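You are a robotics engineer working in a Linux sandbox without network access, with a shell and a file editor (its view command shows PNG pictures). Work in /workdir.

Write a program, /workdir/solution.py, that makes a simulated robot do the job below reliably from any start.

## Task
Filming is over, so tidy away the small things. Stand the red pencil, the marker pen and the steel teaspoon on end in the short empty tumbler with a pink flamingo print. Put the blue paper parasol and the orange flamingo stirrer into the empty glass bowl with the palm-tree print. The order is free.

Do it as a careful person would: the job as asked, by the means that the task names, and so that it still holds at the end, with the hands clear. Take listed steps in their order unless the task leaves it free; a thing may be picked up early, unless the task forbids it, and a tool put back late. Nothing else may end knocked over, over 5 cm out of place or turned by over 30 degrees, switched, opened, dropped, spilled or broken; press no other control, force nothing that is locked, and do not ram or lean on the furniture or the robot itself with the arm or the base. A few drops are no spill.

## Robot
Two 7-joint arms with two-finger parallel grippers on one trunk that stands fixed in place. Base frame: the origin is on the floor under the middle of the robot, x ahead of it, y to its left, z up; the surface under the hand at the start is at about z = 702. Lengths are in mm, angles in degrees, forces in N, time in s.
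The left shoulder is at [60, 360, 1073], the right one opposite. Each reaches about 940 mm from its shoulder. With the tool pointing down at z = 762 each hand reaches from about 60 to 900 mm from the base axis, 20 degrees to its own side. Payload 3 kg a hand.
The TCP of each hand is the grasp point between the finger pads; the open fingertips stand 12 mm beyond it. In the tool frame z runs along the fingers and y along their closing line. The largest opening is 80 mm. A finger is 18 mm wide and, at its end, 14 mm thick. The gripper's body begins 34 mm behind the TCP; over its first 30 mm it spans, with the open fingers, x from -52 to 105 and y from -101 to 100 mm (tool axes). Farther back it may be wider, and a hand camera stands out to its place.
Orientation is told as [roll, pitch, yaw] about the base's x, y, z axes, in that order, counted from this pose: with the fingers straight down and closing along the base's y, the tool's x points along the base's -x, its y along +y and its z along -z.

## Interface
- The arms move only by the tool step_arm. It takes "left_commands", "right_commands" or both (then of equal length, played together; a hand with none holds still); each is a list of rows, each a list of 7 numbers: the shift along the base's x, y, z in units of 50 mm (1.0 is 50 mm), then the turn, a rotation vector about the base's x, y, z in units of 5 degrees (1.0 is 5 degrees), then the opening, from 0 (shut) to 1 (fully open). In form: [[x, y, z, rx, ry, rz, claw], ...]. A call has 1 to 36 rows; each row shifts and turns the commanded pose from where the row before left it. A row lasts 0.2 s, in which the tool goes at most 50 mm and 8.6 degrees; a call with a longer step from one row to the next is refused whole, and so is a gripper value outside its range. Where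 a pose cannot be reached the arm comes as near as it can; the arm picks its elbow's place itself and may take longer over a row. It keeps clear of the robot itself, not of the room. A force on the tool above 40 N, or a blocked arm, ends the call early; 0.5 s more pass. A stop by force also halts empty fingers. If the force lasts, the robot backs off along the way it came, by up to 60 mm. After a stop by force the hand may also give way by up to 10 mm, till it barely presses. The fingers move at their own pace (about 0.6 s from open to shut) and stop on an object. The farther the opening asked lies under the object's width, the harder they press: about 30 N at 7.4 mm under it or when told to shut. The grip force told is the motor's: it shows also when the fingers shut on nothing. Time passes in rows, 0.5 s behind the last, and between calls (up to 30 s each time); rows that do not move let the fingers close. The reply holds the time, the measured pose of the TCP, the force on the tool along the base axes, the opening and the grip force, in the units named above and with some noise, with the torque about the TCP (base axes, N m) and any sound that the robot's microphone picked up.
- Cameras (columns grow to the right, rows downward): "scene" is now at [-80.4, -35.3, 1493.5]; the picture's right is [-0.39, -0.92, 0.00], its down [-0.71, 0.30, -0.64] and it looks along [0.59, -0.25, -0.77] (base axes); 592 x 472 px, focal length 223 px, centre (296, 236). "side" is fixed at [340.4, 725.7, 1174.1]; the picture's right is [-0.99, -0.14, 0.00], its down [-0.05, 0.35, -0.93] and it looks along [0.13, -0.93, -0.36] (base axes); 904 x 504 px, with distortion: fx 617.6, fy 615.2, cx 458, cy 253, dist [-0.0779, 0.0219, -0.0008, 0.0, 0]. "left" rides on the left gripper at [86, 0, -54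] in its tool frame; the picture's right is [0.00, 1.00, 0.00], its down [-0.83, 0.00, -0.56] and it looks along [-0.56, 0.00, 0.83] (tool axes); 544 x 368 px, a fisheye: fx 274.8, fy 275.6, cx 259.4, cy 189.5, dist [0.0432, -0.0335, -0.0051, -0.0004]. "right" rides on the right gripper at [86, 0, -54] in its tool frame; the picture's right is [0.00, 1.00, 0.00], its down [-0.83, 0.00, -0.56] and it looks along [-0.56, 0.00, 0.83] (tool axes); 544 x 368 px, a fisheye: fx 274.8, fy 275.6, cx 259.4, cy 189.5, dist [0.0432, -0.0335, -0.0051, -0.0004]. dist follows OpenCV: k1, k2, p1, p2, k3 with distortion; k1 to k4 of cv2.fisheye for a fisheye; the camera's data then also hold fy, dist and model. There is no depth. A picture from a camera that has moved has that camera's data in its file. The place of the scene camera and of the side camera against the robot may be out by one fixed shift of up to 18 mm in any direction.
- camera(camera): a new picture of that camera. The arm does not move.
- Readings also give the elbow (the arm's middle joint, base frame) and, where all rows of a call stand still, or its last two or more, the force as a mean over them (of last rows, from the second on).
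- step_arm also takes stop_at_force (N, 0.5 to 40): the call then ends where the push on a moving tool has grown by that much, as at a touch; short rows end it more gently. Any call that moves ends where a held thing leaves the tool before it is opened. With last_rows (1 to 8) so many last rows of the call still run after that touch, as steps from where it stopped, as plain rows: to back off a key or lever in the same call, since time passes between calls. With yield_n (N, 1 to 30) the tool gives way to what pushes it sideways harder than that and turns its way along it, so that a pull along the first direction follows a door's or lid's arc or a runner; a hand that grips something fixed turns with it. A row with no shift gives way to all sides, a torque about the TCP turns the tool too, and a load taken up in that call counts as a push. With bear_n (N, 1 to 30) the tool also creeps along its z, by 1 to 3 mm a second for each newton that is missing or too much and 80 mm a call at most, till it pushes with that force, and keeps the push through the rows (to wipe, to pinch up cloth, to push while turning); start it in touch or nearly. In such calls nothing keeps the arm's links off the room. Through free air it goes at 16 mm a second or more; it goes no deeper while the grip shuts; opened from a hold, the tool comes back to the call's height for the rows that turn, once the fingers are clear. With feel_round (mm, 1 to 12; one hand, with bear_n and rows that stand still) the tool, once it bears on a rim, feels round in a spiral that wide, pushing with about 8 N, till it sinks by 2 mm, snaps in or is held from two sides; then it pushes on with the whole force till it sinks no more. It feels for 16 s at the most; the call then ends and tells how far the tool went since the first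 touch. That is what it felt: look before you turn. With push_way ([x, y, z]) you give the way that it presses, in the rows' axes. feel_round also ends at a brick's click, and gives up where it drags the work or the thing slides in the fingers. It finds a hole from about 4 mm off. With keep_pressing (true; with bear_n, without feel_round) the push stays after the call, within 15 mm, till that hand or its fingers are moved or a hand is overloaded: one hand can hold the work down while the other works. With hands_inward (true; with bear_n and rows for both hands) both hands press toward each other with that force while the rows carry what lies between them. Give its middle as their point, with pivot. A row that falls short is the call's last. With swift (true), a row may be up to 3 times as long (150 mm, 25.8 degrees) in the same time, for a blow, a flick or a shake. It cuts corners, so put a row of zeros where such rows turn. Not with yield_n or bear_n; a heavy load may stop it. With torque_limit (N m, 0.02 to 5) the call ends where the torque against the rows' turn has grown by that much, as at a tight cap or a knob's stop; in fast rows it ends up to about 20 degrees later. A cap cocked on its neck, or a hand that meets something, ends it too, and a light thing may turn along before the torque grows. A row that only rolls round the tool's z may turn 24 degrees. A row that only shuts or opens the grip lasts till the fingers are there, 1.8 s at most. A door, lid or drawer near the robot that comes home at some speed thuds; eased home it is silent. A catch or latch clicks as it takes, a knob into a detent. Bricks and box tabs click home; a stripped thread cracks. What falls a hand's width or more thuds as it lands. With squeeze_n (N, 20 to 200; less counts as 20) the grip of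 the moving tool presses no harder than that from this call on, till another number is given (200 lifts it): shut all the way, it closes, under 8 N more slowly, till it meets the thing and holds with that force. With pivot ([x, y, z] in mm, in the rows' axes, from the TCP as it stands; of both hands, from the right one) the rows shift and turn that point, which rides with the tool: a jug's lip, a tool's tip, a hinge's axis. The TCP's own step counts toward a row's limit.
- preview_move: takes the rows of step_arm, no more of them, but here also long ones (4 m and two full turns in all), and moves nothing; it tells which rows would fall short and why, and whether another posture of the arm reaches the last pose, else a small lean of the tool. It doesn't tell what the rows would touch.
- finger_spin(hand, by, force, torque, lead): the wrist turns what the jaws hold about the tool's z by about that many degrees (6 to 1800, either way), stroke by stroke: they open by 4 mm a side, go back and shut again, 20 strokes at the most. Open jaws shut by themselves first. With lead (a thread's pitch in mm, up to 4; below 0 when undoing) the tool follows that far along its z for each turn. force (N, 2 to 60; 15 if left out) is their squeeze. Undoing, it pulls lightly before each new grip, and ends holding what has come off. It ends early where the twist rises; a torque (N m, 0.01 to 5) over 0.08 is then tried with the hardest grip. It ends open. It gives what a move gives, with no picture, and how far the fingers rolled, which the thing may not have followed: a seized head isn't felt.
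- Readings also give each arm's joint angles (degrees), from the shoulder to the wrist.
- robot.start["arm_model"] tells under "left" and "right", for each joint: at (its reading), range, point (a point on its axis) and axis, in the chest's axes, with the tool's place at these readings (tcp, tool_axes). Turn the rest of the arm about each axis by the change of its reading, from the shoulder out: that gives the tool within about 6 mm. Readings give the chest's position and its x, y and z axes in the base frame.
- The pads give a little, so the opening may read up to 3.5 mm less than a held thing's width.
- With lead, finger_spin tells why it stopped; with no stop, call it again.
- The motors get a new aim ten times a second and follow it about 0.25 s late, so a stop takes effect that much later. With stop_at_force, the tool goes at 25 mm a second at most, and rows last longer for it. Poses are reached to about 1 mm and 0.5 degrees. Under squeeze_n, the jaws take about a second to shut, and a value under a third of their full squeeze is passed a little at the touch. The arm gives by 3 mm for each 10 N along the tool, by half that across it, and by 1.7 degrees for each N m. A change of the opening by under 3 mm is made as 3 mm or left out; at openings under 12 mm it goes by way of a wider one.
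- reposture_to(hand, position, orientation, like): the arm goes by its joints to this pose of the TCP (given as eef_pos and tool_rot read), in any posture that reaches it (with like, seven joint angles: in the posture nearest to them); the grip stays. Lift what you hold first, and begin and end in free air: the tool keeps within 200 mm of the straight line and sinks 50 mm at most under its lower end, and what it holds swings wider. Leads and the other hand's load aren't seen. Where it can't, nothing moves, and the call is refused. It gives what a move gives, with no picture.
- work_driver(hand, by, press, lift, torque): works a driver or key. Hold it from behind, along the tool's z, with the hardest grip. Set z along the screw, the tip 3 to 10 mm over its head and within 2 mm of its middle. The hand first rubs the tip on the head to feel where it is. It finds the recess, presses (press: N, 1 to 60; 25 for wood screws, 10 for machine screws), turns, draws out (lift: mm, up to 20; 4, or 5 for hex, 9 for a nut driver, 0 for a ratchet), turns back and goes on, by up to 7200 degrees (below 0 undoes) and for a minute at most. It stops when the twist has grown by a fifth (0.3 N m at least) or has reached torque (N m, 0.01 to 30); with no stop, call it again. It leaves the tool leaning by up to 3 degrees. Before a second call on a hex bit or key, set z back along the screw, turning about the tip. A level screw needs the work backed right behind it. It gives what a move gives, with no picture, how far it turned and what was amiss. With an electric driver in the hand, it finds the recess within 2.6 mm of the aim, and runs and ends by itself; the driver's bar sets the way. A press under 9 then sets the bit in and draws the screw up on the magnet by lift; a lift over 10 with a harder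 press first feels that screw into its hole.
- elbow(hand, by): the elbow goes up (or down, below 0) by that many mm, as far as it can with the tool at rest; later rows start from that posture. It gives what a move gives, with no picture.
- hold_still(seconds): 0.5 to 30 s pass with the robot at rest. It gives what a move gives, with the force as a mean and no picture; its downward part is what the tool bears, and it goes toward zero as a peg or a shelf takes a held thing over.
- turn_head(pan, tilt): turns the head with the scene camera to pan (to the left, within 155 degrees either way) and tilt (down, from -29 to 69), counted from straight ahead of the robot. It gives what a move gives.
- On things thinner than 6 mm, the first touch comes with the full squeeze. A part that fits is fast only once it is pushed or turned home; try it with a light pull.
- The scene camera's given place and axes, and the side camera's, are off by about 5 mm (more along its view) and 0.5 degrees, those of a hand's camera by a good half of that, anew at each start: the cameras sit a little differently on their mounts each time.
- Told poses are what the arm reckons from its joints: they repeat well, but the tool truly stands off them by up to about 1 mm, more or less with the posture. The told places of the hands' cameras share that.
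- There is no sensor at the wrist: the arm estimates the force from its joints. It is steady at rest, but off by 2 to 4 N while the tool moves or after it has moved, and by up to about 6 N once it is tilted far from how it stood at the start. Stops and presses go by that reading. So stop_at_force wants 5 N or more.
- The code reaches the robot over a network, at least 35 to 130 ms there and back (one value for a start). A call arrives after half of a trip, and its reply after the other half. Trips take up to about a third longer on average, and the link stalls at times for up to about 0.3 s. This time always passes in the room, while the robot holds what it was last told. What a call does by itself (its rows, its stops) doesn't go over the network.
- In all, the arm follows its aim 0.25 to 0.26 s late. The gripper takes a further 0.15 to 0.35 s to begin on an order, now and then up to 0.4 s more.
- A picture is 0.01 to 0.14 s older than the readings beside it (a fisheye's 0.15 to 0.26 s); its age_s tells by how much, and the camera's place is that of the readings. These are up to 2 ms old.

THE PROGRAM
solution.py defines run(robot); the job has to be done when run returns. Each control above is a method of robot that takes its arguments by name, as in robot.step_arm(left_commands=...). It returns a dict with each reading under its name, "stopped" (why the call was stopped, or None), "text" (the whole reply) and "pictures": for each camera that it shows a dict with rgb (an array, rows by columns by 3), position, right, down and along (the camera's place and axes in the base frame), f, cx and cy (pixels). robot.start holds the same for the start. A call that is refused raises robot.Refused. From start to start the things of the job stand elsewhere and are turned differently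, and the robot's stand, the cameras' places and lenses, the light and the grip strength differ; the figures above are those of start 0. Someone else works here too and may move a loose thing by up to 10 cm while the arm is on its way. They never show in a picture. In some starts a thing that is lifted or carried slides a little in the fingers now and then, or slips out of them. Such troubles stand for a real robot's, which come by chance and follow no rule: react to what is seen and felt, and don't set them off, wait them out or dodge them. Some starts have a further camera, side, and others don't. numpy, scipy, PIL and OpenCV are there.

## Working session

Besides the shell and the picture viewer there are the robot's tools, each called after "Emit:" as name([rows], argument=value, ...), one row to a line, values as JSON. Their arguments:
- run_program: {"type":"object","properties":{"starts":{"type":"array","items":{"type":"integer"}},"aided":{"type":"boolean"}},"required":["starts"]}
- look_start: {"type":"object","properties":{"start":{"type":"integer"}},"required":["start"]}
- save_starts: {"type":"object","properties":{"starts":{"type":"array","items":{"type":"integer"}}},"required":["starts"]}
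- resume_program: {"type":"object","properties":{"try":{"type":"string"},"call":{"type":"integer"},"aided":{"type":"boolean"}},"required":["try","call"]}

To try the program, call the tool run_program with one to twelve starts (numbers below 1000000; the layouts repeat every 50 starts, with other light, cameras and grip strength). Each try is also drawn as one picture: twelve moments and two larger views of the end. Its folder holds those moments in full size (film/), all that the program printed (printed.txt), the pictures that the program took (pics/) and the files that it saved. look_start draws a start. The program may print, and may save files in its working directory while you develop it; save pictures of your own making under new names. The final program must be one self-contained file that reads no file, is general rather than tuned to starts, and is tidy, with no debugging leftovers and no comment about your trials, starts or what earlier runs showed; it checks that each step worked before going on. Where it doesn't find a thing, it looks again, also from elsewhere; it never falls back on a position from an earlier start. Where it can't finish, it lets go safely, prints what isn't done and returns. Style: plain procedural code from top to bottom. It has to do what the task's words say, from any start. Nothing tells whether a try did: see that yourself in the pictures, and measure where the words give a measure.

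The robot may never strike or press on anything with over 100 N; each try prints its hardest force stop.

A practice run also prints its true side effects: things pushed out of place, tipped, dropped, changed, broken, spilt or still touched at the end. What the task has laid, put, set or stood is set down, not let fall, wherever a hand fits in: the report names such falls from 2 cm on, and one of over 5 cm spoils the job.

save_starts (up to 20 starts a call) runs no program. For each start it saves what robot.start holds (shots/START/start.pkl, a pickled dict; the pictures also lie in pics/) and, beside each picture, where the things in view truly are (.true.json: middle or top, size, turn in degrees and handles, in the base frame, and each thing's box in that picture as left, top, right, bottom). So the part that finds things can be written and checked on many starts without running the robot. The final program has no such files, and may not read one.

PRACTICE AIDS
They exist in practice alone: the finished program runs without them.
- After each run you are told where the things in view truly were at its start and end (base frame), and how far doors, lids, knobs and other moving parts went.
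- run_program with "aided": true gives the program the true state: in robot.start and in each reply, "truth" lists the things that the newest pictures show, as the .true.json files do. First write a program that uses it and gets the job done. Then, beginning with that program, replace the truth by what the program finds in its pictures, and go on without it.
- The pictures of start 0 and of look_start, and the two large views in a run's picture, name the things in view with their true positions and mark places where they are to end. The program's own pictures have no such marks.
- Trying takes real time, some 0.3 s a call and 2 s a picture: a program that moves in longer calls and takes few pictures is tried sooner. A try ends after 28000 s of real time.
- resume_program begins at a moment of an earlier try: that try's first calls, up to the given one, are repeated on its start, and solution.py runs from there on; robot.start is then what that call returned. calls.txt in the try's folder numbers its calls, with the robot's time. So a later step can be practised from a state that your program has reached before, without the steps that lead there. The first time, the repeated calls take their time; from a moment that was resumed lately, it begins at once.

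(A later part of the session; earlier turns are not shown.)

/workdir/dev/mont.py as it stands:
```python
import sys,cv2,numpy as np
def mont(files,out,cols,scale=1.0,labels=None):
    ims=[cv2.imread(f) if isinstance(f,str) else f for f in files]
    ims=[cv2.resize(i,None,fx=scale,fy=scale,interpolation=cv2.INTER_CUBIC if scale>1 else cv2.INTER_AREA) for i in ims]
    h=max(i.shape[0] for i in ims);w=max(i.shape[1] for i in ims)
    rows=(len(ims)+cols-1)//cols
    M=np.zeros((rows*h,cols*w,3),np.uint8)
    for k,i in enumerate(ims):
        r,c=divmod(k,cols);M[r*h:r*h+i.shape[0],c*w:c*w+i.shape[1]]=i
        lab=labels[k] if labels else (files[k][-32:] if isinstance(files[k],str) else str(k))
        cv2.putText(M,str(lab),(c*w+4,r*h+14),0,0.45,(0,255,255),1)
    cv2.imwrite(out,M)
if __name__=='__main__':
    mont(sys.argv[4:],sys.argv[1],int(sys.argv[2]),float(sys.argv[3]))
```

```bash
cd /workdir && sed 's/np.float64//g' runs/009_start1/printed.txt | cut -c1-170 | head -75; wc -l src/*
```

```text
  58 track tumbler 0.41 [ 1.  -0.8  0. ] [(0.41)]
  58 track bowl 0.3 [2.8 0.9 0. ] [(0.3)]
  58 track bowl 0.3 [-1.  -1.1  0. ] [(0.3)]
  58 track tumbler 0.43 [-1.  1.  0.] [(0.43)]
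  58 recognise parasol [('table', 0.76)] [869.  18. 830.] [-0.43 -0.02  0.9 ]
  58 glass [(0.1969011425971985, array([878.48266058,  19.14621051, 860.23901963,  30.        ]))]
  58 recognise stirrer [('glass', 0.4), ('table', 0.0)] [887.  30. 809.] [0.03 0.26 0.96]
  58 recognise straw [('glass', 0.92)] [890.  15. 826.] [ 0.3  -0.01  0.95]
  58 recognise teaspoon [('tumbler', 0.43), ('bowl', 0.34), ('table', 0.78)] [780.  98. 709.] [-0.99  0.12  0.  ]
  58 recognise marker [('tumbler', 0.28), ('bowl', 0.28), ('table', 0.91)] [437.  34. 711.] [0.27 0.96 0.  ]
  58 recognise pencil [('tumbler', 0.06), ('bowl', 0.04), ('table', 0.89)] [578. 119. 706.] [0.01 1.   0.  ]
  58 PLAN parasol left bowl cost 2.3 total 4.9 z 106.5 tilt 82.0 flip -1.0 gap 16.0
 118 recognise parasol [('glass', 0.73)] [870.  19. 833.] [-0.46 -0.01  0.89]
 125 at grip [ 0.2  0.2 -0.2] [0.2, -0.1, 2.3]
 127 grip parasol 2.0 for 2.5
 130 place parasol cost 2.6 tilt 26 az -44 change 0 [49. 61. -1. 73. -3. 19.  6.]
 139 track bowl 0.41 [ 0.8 -1.   0. ] [(0.41)]
 139 hold parasol score 0.74 was 0.50 [[1.8, 0.5, 2.9], [-2.7, 0.5, 2.4]] gap 2.0
 139 place parasol cost 2.7 tilt 29 az -44 change 4 [50. 60. -2. 76. -3. 14.  7.]
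 148 lowered, short 0.8
 158 track bowl 0.41 [-1.  1.  0.] [(0.41)]
 158 recognise parasol [('bowl', 0.59)] [ 629. -275.  725.] [-0.57  0.75  0.35]
 158 PLAN stirrer left bowl cost 4.5 total 6.6 z 164.5 tilt 35.0 flip 1.0 gap 40.0
 172 recognise stirrer [('glass', 0.45), ('table', 0.0)] [871.  31. 809.] [0.18 0.22 0.96]
 172 PLAN stirrer left bowl cost 3.3 total 5.4 z 164.5 tilt 35.0 flip 1.0 gap 40.0
 186 recognise stirrer [('glass', 0.52), ('table', 0.0)] [888.  42. 808.] [-0.03  0.08  1.  ]
 186 PLAN stirrer left bowl cost 4.3 total 6.3 z 164.5 tilt 35.0 flip 1.0 gap 40.0
 208 recognise stirrer [('glass', 0.42), ('table', 0.21)] [886.  29. 810.] [-0.01  0.25  0.97]
 208 PLAN stirrer left bowl cost 4.0 total 6.0 z 164.5 tilt 35.0 flip -1.0 gap 40.0
 222 recognise stirrer [('glass', 0.5), ('table', 0.0)] [889.  40. 807.] [-0.03  0.12  0.99]
 222 PLAN stirrer left bowl cost 4.7 total 6.8 z 164.5 tilt 35.0 flip 1.0 gap 40.0
 242 recognise stirrer [('glass', 0.43), ('table', 0.0)] [886.  27. 810.] [-0.01  0.29  0.96]
 242 PLAN stirrer left bowl cost 4.0 total 6.1 z 164.5 tilt 35.0 flip -1.0 gap 40.0
 256 recognise stirrer [('glass', 0.5), ('table', 0.0)] [889.  45. 808.] [-0.05  0.04  1.  ]
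 256 PLAN teaspoon right tumbler cost 1.3 total 2.1 z 126.0 tilt 25.0 flip 1.0 gap 30.0
 275 confirm teaspoon 0.96 [-0.9  0.8  0. ]
 281 right STOP stopped in row 5 (right hand): the force on the tool changed by as much as was asked; the commanded pose now l short [ 1.1 -1.  -3.5]
 281 at grip [-1.1  1.   0.5] [-2.2, -0.6, 2.4]
 283 grip teaspoon 8.1 for 9.5
 286 place teaspoon cost 0.8 tilt 43 az 119 change 0 [   9.   42.   10.   97.   41.   60. -129.]
 298 track tumbler 0.49 [ 1.  -1.1  0. ] [(0.49), (0.07), (0.08)]
 298 hold teaspoon score 0.38 was -0.08 [[0.7, 3.1, -16.0], [-4.3, 3.1, -3.7]] gap 8.1
 298 place teaspoon cost 1.5 tilt 48 az 120 change 4 [   7.   45.   11.   93.   44.   64. -132.]
 307 right STOP stopped in row 21 (right hand): the force on the tool changed by as much as was asked; the commanded pose now  short [-0.7 -0.6 -3.2]
 307 lowered, short 3.3
 321 track tumbler 0.46 [-0.9  0.7  0. ] [(0.46), (0.08)]
 321 recognise teaspoon [('tumbler', 0.47), ('table', 0.32)] [627. -55. 779.] [0.03 0.21 0.98]
 321 PLAN marker right tumbler cost 0.9 total 2.7 z 118.0 tilt 25.0 flip 1.0 gap 38.0
 331 confirm marker 0.98 [-2.2  1.1  0. ]
 339 right STOP stopped in row 5 (right hand): the force on the tool changed by as much as was asked; the commanded pose now l short [-0.7 -1.4 -3.4]
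 339 at grip [0.7 1.4 0.4] [-0.5, 0.7, 1.3]
 341 grip marker 16.1 for 18.0
 344 place marker cost 1.8 tilt 48 az 120 change 0 [   6.   45.   11.   93.   44.   65. -132.]
 355 track tumbler 0.34 [-0.8 -1.2  0. ] [(0.34), (0.07)]
 355 hold marker score 0.52 was 0.44 [[5.3, 2.1, -0.0], [4.0, 3.6, 2.8]] gap 15.8
 355 place marker cost 1.9 tilt 50 az 117 change 4 [   5.   44.   12.   95.   46.   65. -137.]
 364 lowered, short 1.6
 376 track tumbler 0.32 [0.9 0.8 0. ] [(0.32), (0.07), (0.07)]
 376 recognise marker [('tumbler', 0.7), ('table', 0.29)] [631. -82. 772.] [-0.38  0.23  0.89]
 376 recognise teaspoon [('tumbler', 0.61), ('table', 0.38)] [629. -56. 779.] [0.08 0.32 0.95]
 376 PLAN pencil left tumbler cost 0.6 total 3.8 z 138.0 tilt 12.0 flip -1.0 gap 27.0
 398 confirm pencil 1.0 [0.8 1.8 0. ]
 408 left STOP stopped in row 5 (left hand): the force on the tool changed by as much as was asked; the commanded pose now li short [-0.3 -0.4 -3.2]
 408 at grip [0.3 0.4 0.2] [0.0, -0.9, 1.1]
 410 grip pencil 5.9 for 7.4
 412 place pencil cost 3.2 tilt 66 az 43 change 0 [ 60.  65. -15.  63. -55.  74. -69.]
 424 track tumbler 0.3 [ 1.3 -0.8  0. ] [(0.3), (0.11), (0.05), (0.04)]
 424 hold pencil score 0.16 was 0.13 [[-0.7, 0.5, 0.4], [-0.8, -0.2, 0.1]] gap 5.5
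 424 place pencil cost 3.2 tilt 66 az 43 change 0 [ 60.  65. -15.  62. -55.  74. -69.]
 433 lowered, short 1.9
 446 track tumbler 0.2 [-1.   0.6  0. ] [(0.2)]
 446 recognise pencil [('tumbler', 0.62), ('table', 0.85)] [ 697. -106.  706.] [ 0.99 -0.11  0.  ]
 446 recognise marker [('tumbler', 0.44), ('table', 0.48)] [637. -75. 781.] [-0.38  0.22  0.9 ]
 446 recognise teaspoon [('tumbler', 0.2), ('table', 0.57)] [638. -45. 709.] [-0.44  0.9   0.  ]
 446 no plan pencil
   76 src/00_head.py
   73 src/10_things.py
  114 src/20_cameras.py
  132 src/30_see.py
   82 src/32_vessels.py
  110 src/40_arms.py
  168 src/50_plan.py
  151 src/60_move.py
  147 src/70_know.py
  198 src/80_job.py
    4 src/90_debug.py
 1255 total
```

View /workdir/runs/009_start1/film.png

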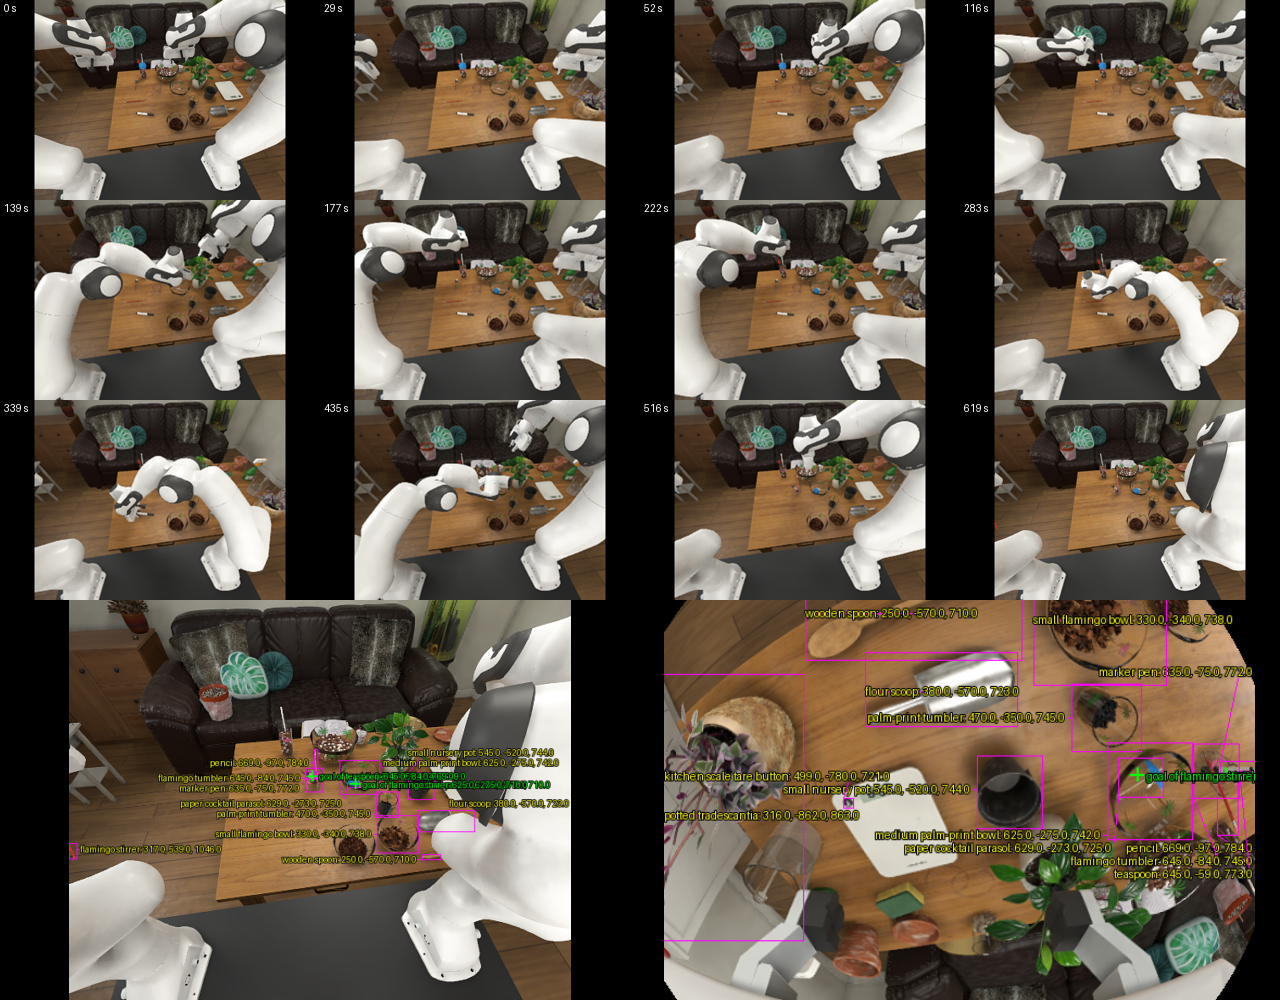

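```bash
cd /workdir && ls runs/009_start1/pics | grep png | tr '\n' ' '; grep -n camera runs/009_start1/calls.txt | awk '{printf "%s:%s ", $1,$2}' | sed 's/[0-9]*://1' | cut -c1-1500
```

```text
000_left.png 000_right.png 000_scene.png 000_side.png 004_left.png 006_left.png 009_left.png 011_left.png 014_left.png 020_right.png 022_right.png 025_right.png 029_right.png 032_right.png 038_left.png 040_left.png 044_left.png 056_right.png 057_left.png 064_right.png 065_right.png 069_left.png 071_left.png 074_left.png 076_left.png 079_left.png 081_left.png 083_left.png 086_left.png 089_left.png 092_left.png 094_left.png 096_left.png 099_left.png 101_left.png 105_left.png 107_left.png 110_left.png 112_left.png 114_left.png 118_right.png 128_left.png 129_right.png 136_left.png 137_left.png 141_right.png 143_right.png 153_left.png 154_right.png 161_left.png 162_left.png 165_right.png 170_left.png 180_right.png 181_left.png 188_right.png 189_right.png 192_left.png 196_right.png 198_right.png 201_left.png 203_left.png 206_left.png 208_left.png 210_left.png 214_right.png 216_right.png 219_right.png 222_right.png 224_right.png 229_left.png 231_left.png 233_left.png 235_left.png 237_left.png 239_left.png 248_right.png 249_right.png 251_left.png 253_left.png 256_left.png 3:7.0 5:5:9.7 7:7:14.3 9:9:19.0 11:11:21.5 15:15:36.5 17:17:39.1 19:19:43.8 22:22:55.3 24:24:58.2 28:28:104.8 30:30:108.2 33:33:118.2 42:42:139.3 43:43:139.4 49:49:152.1 50:50:152.2 53:53:158.0 55:55:163.2 57:57:167.8 59:59:171.9 61:61:177.3 63:63:181.7 65:65:186.1 67:67:191.9 70:70:200.9 72:72:207.7 74:74:213.0 76:76:217.4 78:78:221.8 80:80:226.6 83:83:235.5 85:85:242.1 87:87:247.4 89:89:251.8 91:91:256.2 94:94:275.4 103:103:297.9 104:104:298.0 110:110:311.2 111:111:311.3 114:114:321.3 116:116:331.3 125:125:355.3 126:126:355.4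 132:132:368.1 133:133:368.1 136:136:376.1 140:140:398.1 149:149:424.1 150:150:424.2 156:156:437.7 157:157:437.8 160:160:446.0 163:163:461.0 165:165:468.2 168:168:478.1 170:170:480.9 172:172:485.8 174:174:490.4 176:176:493.9 180:180:508.3 182:182:511.1 184:184:515.8 187:187:527.4 189:189:531.3 193:193:549.8 195:195:555.2 197:197:560.6 199:199:566.2 201:201:570.6 203:203:574.9 211:211:595.9 212:212:596.0 214:214:599.2 216:216:608.8 218:218:613.1 
```

```bash
cd /workdir && p=runs/009_start1/pics; python3 dev/mont.py view/a.png 3 1 $p/128_left.png $p/129_right.png $p/136_left.png $p/141_right.png $p/180_right.png $p/192_left.png $p/188_right.png $p/079_left.png $p/081_left.png $p/083_left.png $p/249_right.png $p/251_left.png
```

```text
(no output)
```

View /workdir/view/a.png

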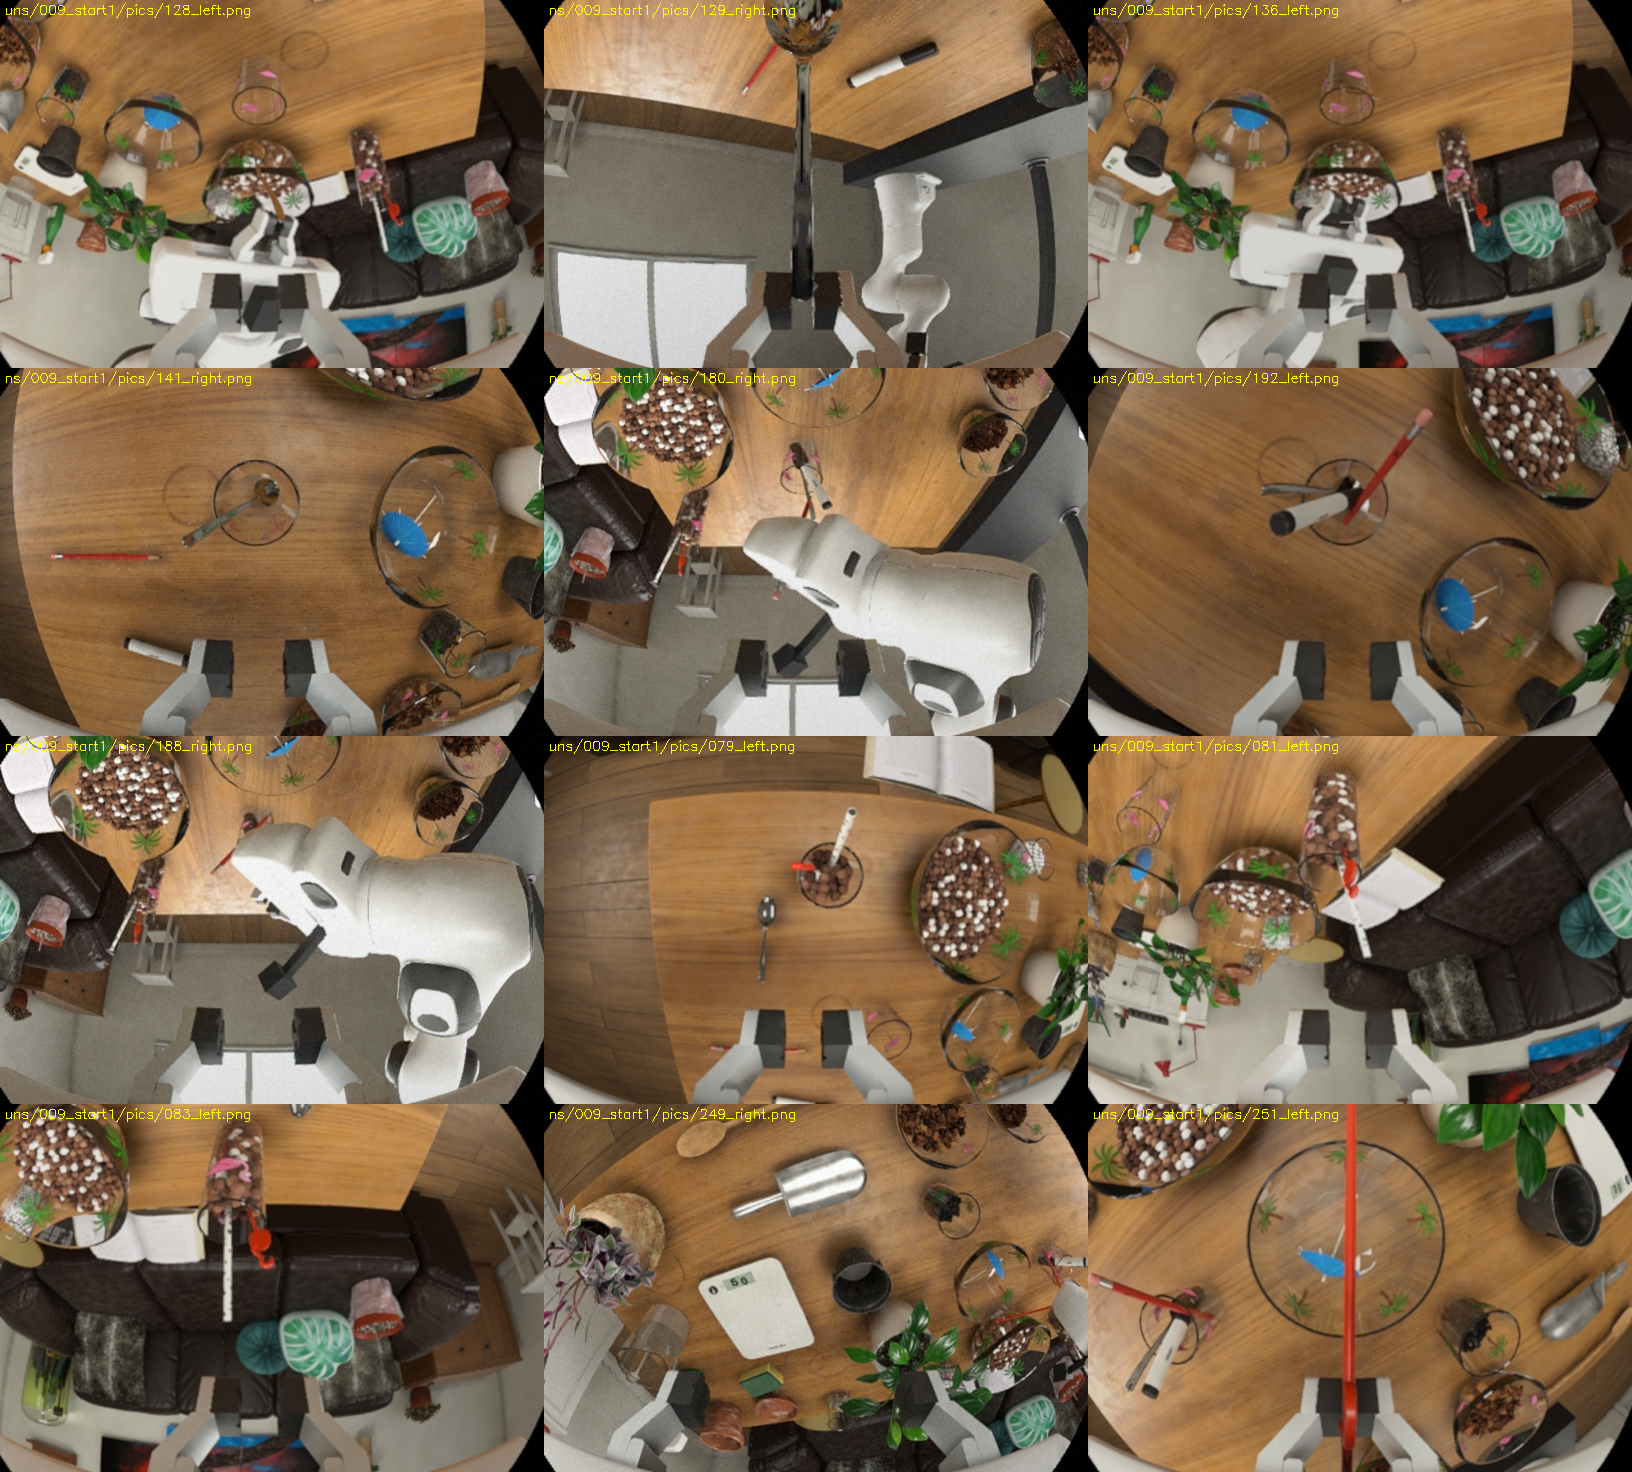

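```bash
cd /workdir && wc -l src/*.py && cat src/00_head.py src/10_things.py src/20_cameras.py
```

```text
   76 src/00_head.py
   73 src/10_things.py
  114 src/20_cameras.py
  132 src/30_see.py
   82 src/32_vessels.py
  110 src/40_arms.py
  168 src/50_plan.py
  151 src/60_move.py
  147 src/70_know.py
  198 src/80_job.py
    4 src/90_debug.py
 1255 total
import itertools
import warnings

import cv2
import numpy as np
from scipy import fft, ndimage
from scipy.optimize import least_squares
from scipy.spatial import Delaunay, cKDTree
from scipy.spatial.transform import Rotation

HANDS = ('left', 'right')
NOMINAL_TABLE = 702.
TABLE_SEARCH = (200, -520), (1000, 420)
FLOOR = 8.
PLATFORM = 180., 745.
CAMERA = np.array([86., 0., -54.])
UP = np.array([0., 0., 1.])
TOOL_DOWN = np.diag([-1., 1., -1.])


# ---------------------------------------------------------------- geometry

def dot(a, b):
    return np.sum(a * b, -1)


def norm(v):
    return np.linalg.norm(v, axis=-1)


def unit(v):
    v = np.asarray(v, float)
    return v / np.maximum(norm(v), 1e-9)[..., None]


def ramp(value, zero, one):
    return np.clip((value - zero) / (one - zero), 0, 1)


def rotation(vector):
    return Rotation.from_rotvec(vector, degrees=True).as_matrix()


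def rotation_vector(matrix):
    return Rotation.from_matrix(matrix).as_rotvec(degrees=True)


def direction(azimuth, lean=90.):
    """The unit vector that leans from straight up toward the azimuth."""
    azimuth, lean = np.broadcast_arrays(np.radians(azimuth), np.radians(lean))
    return np.stack([np.cos(azimuth) * np.sin(lean), np.sin(azimuth) * np.sin(lean), np.cos(lean)], -1)


def azimuth_of(v):
    return np.degrees(np.arctan2(v[..., 1], v[..., 0]))


def lean_of(v):
    return np.degrees(np.arccos(np.clip(unit(v)[..., 2], -1, 1)))


def frame(z, x):
    """Axes with this z, and with x as near to the given one as it can be."""
    z = unit(z)
    x, z = np.broadcast_arrays(unit(x - z * dot(x, z)[..., None]), z)
    return np.stack([x, np.cross(z, x), z], -1)


def tool_pose(azimuth, tilt, spin=0.):
    """Fingers tilted from straight down toward the azimuth; at spin 180 the camera is on that side."""
    azimuth, tilt, spin = np.broadcast_arrays(*[np.asarray(a, float) for a in (azimuth, tilt, spin)])
    return Rotation.from_euler('ZYZ', np.stack([azimuth, 180 - tilt, spin], -1), degrees=True).as_matrix()


def combinations(*choices):
    return np.array(list(itertools.product(*choices)), float).T
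# ---------------------------------------------------------------- what the things look like
# A thing's own z runs from its foot to its head. A probe is a spot on or beside the thing:
# x, y, z in its own axes, an offset across it as a camera sees it, a weight and a colour map.

def band(start, end, colour, radius, radius_at_end=None):
    """Probes for a stretch of one colour: it counts on the stretch, and against it to either side."""
    count = max(1, round((end - start) / 6))
    probes = []
    for share in (np.arange(count) + 0.5) / count:
        z, r = start + share * (end - start), radius + share * ((radius_at_end or radius) - radius)
        probes += [(0, 0, z, side * across, weight, colour)
                   for side in (-1, 1) for across, weight in ((max(0.5 * r, r - 4), 1), (r + 3, -0.7))]
    return probes


def border(z, colour, inward):
    """Probes for the place where a colour ends."""
    return [(0, 0, z + inward * 2.5, 0, 1.5, colour), (0, 0, z - inward * 2.5, 0, -1.5, colour)]


def canopy_probes():
    return [(r * np.cos(a), r * np.sin(a), 93.5 - r * 11 / 30.5, 0, weight, 'blue')
            for a in np.radians(np.arange(0, 360, 12)) for r, weight in ((20, 0.5), (27, 1), (29.5, 1), (31.5, -1), (34, -1))]


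def flamingo_probes():
    outline = [(-8.5, 166), (-8.5, 172), (-2, 174), (4, 172), (8, 166), (9, 159), (5, 155), (-2, 155), (-7, 160),
               (0, 164), (-7.5, 178), (-5, 184), (-5.5, 189), (-2, 194), (3, 192), (4.5, 188)]
    return [(x, 0, z, 0, 2, 'orange') for x, z in outline] + border(196, 'orange', -1)


def spoon_probes():
    probes = (band(3, 18, 'steel', 8, 14) + band(18, 42, 'steel', 14, 8) + band(48, 138, 'steel', 2.5, 5)
              + border(0, 'steel', 1) + border(140, 'steel', -1)
              + [(0, 0, z, 7 * side, -2, 'white') for z in range(52, 90, 6) for side in (-1, 1)])
    return [(x, np.interp(z, [0, 45, 55, 80, 120, 140], [1, 2, 5, 2, -5, -4]), z, *rest) for x, _, z, *rest in probes]


# Each thing: its probes, and its shape as balls (z, radius) with straight runs between them.
THINGS = {
    'parasol': {'probes': canopy_probes(), 'shape': [(1, 1), (99, 1.5)]},
    'stirrer': {'probes': band(4, 152, 'orange', 2.2) + flamingo_probes(),
                'shape': [(3, 3), (150, 2.5), (164, 11), (188, 8)]},
    'teaspoon': {'probes': spoon_probes(), 'shape': [(7, 7), (21, 14), (48, 5), (135, 5)]},
    'marker': {'probes': band(0, 47, 'black', 9) + band(49, 126, 'white', 9) + border(0, 'grey', 1)
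               + border(48, 'white', 1) + border(127, 'white', -1) + border(135, 'grey', -1),
               'shape': [(9, 9), (126, 9)]},
    'pencil': {'probes': band(12, 148, 'red', 3.7) + band(150, 162, 'grey', 3.7) + border(12, 'red', 1) + border(148, 'red', -1),
               'shape': [(3, 3), (168, 4)]},
    'straw': {'probes': band(150, 228, 'white', 3) + border(230, 'white', -1), 'shape': [(3, 3), (227, 3)]},
}
LENGTH = {kind: sum(thing['shape'][-1]) for kind, thing in THINGS.items()}

# Where each thing may be gripped: z, the width there, the height over its axis as it lies, and a cost.
GRIPS = {
    'parasol': [(35, 2, 0, 2)],
    'stirrer': [(164.5, 20, 0, 0.3), (140, 4.5, 0, 1)],
    'teaspoon': [(126, 9.5, -4.5, 0.2), (114, 8.5, -4, 0), (102, 7.5, -1.5, 0.2), (80, 6, 2, 0.5), (60, 5, 4.5, 0.5),
                 (22, 29, 0, 1)],
    'marker': [(118, 18, 0, 0), (105, 18, 0, 0.3), (70, 18, 0, 0.5), (20, 18, 0, 0.3)],
    'pencil': [(138, 7.4, 0, 0), (122, 7.4, 0, 0.2), (86, 7.4, 0, 0.5), (45, 7.4, 0, 0.2), (28, 7.4, 0, 0.2)],
}
GOAL = {'parasol': 'bowl', 'stirrer': 'bowl', 'teaspoon': 'tumbler', 'marker': 'tumbler', 'pencil': 'tumbler'}
SURE = {'parasol': 0.4, 'stirrer': 0.36, 'teaspoon': 0.42, 'marker': 0.5, 'pencil': 0.36, 'straw': 0.8}

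# The task's vessels: rim radius, height and the colour of the print.
VESSELS = {'tumbler': (35.5, 85, 'pink'), 'bowl': (85, 81, 'green')}

# Poses from which the hands see the whole table: x, y, height over it, azimuth, tilt, spin.
SURVEY = {'left': [(340, 150, 310, 0, -25, 0), (520, 90, 310, 0, -20, 0), (600, 140, 320, 0, 0, 90),
                   (740, 220, 310, 0, 30, 180), (760, 70, 310, -15, 35, 180)],
          'right': [(340, -230, 310, 0, -25, 0), (520, -170, 310, 0, -20, 0), (600, -140, 320, 0, 0, 90),
                    (740, -300, 310, 0, 30, 180), (760, -150, 310, 15, 35, 180)]}
# ---------------------------------------------------------------- cameras

def surroundings(image, size):
    return cv2.medianBlur(np.clip(image * 60 + 128, 0, 255).astype(np.uint8), size) / np.float32(60) - 128 / 60


def make_view(picture, hand):
    """A hand camera's picture with its lens, its place and the colour maps that the searches use."""
    u, _, v = np.linalg.svd(np.array([picture['right'], picture['down'], picture['along']]).T)
    rgb = np.asarray(picture['rgb'])[:, :, :3].astype(np.uint8)
    r, g, b = np.log(cv2.GaussianBlur(rgb.astype(np.float32), (0, 0), 0.6) + 6).transpose(2, 0, 1)
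    rows, columns = np.indices(r.shape)
    across, down = (columns - picture['cx']) / picture['f'], (rows - picture['cy']) / picture['fy']
    clear = (np.hypot(across, down) < 0.98) & (down < 0.25)
    warm, cool, light = r - g, b - g, (r + g + b) / 3
    wood = clear & (warm > 0.15) & (warm < 0.55) & (cool < -0.2) & (cool > -0.7)
    if wood.sum() > 3000:
        warm = warm - (np.median(warm[wood]) - 0.33) / 2
        cool = cool - (np.median(cool[wood]) + 0.42) / 2
    light = light - np.median(light[wood if wood.sum() > 3000 else clear])
    grey = ramp(warm - cool, 0.6, 0.2) * ramp(warm, -0.5, -0.2)
    paler = surroundings(warm - cool, 81) - (warm - cool)
    line = ramp(np.abs(light - surroundings(light, 17)), 0.08, 0.4) * ramp(paler, -0.2, 0)
    maps = {'light': light, 'steel': np.minimum(ramp(paler, 0.05, 0.35) + 0.6 * line, 1) * ramp(warm, -0.5, -0.2),
            'grey': grey, 'white': grey * ramp(light, -0.1, 0.3), 'black': grey * ramp(light, 0.3, -0.1),
            'red': ramp(warm, 0.5, 0.8), 'orange': ramp(warm, 0.6, 1.0) * ramp(cool, 0, -0.2),
            'blue': ramp(cool - warm, 0.0, 1.1), 'pink': ramp(warm, 0.25, 0.45) * ramp(cool, -0.2, 0.0),
            'green': ramp(warm, 0.15, -0.05) * ramp(cool, -0.15, -0.35)}
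    view = {name: np.where(clear, m, np.nan).astype(np.float32) for name, m in maps.items()}
    view.update(hand=hand, rgb=rgb, clear=clear, told=(np.array(picture['position'], float), u @ v),
                focal=np.array([picture['f'], picture['fy']]), centre=np.array([picture['cx'], picture['cy']]),
                dist=np.array(picture['dist']))
    return mounted(view, np.zeros(6))


def mounted(view, error):
    """Puts the view where the camera truly sits; error is a shift and a turn in the camera's axes."""
    position, axes = view['told']
    view['position'], view['axes'] = position + axes @ error[:3], axes @ rotation(error[3:])
    return view


def lens_factor(view, angle):
    k, a2 = view['dist'], angle * angle
    return 1 + a2 * (k[0] + a2 * (k[1] + a2 * (k[2] + a2 * k[3])))


def project(view, points):
    local = (points - view['position']) @ view['axes']
    off = np.hypot(local[..., 0], local[..., 1]) + 1e-9
    angle = np.minimum(np.arctan2(off, local[..., 2]), 1.3)
    return view['centre'] + view['focal'] * local[..., :2] * (angle * lens_factor(view, angle) / off)[..., None]


def local_rays(view, pixels):
    flat = (pixels - view['centre']) / view['focal']
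    off = np.linalg.norm(flat, axis=-1, keepdims=True) + 1e-9
    angle = off
    for _ in range(8):
        angle = off / lens_factor(view, angle)
    return np.concatenate([flat / off * np.sin(angle), np.cos(angle)], -1)


def sample(view, points, *names):
    """The named maps' values where the points show in the view; NaN where they don't."""
    pixels = project(view, points).astype(np.float32).reshape(len(points), -1, 2)
    return [cv2.remap(view[name], pixels, None, cv2.INTER_LINEAR, borderValue=np.nan).reshape(points.shape[:-1])
            for name in names]


def match_views(views):
    """Matching spots between all pairs of views: both views' numbers and both rays in camera axes."""
    sift = cv2.SIFT_create(contrastThreshold=0.015, enable_precise_upscale=True)
    spots = []
    for view in views:
        keys, codes = sift.detectAndCompute(cv2.cvtColor(view['rgb'], cv2.COLOR_RGB2GRAY), view['clear'].astype(np.uint8))
        spots.append((local_rays(view, np.array([key.pt for key in keys]).reshape(-1, 2)), codes))
    matches = []
    for i, j in itertools.combinations(range(len(views)), 2):
        if min(len(spots[i][0]), len(spots[j][0])) > 2 and norm(views[i]['told'][0] - views[j]['told'][0]) > 50:
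            matches += [(i, j, spots[i][0][a.queryIdx], spots[j][0][a.trainIdx])
                        for a, b in cv2.BFMatcher().knnMatch(spots[i][1], spots[j][1], k=2) if a.distance < 0.75 * b.distance]
    return [np.array(column) for column in zip(*matches)]


def calibrate(views):
    """Finds each camera's mounting error, as the one at which matching rays meet, and the table's height."""
    first, second, rays1, rays2 = match_views(views)

    def meet(errors):
        for view in views:
            mounted(view, errors.reshape(2, 6)[HANDS.index(view['hand'])])
        places, axes = np.array([v['position'] for v in views]), np.array([v['axes'] for v in views])
        a, b = np.einsum('nij,nj->ni', axes[first], rays1), np.einsum('nij,nj->ni', axes[second], rays2)
        base, square = places[second] - places[first], np.cross(a, b)
        normal1, normal2 = np.cross(base, a), np.cross(base, b)
        return (275 * dot(normal1, b) / np.hypot(norm(normal1), norm(normal2)),
                places[first, 2] + a[:, 2] * dot(normal2, square) / dot(square, square))

    def misses(errors):
        apart, heights = meet(errors)
        return np.concatenate([apart, 0.3 * (heights[on_table] - table), errors * np.tile([0.1, 0.1, 0.1, 1, 1, 1], 2)])

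    errors, table, on_table = np.zeros(12), NOMINAL_TABLE, []
    for scale in (3, 1, 0.4):
        errors = least_squares(misses, errors, loss='cauchy', f_scale=scale).x
    apart, heights = meet(errors)
    near = heights[(np.abs(apart) < 1) & (np.abs(heights - table) < 40)]
    level = near[np.argmax((np.abs(near[:, None] - near) < 1.5).sum(1))]
    table = table if abs(level - table) < 6 else level
    on_table = (np.abs(apart) < 1) & (np.abs(heights - level) < 3)
    errors = least_squares(misses, errors, loss='cauchy', f_scale=0.4).x
    meet(errors)
    return dict(zip(HANDS, errors.reshape(2, 6))), float(table)
```

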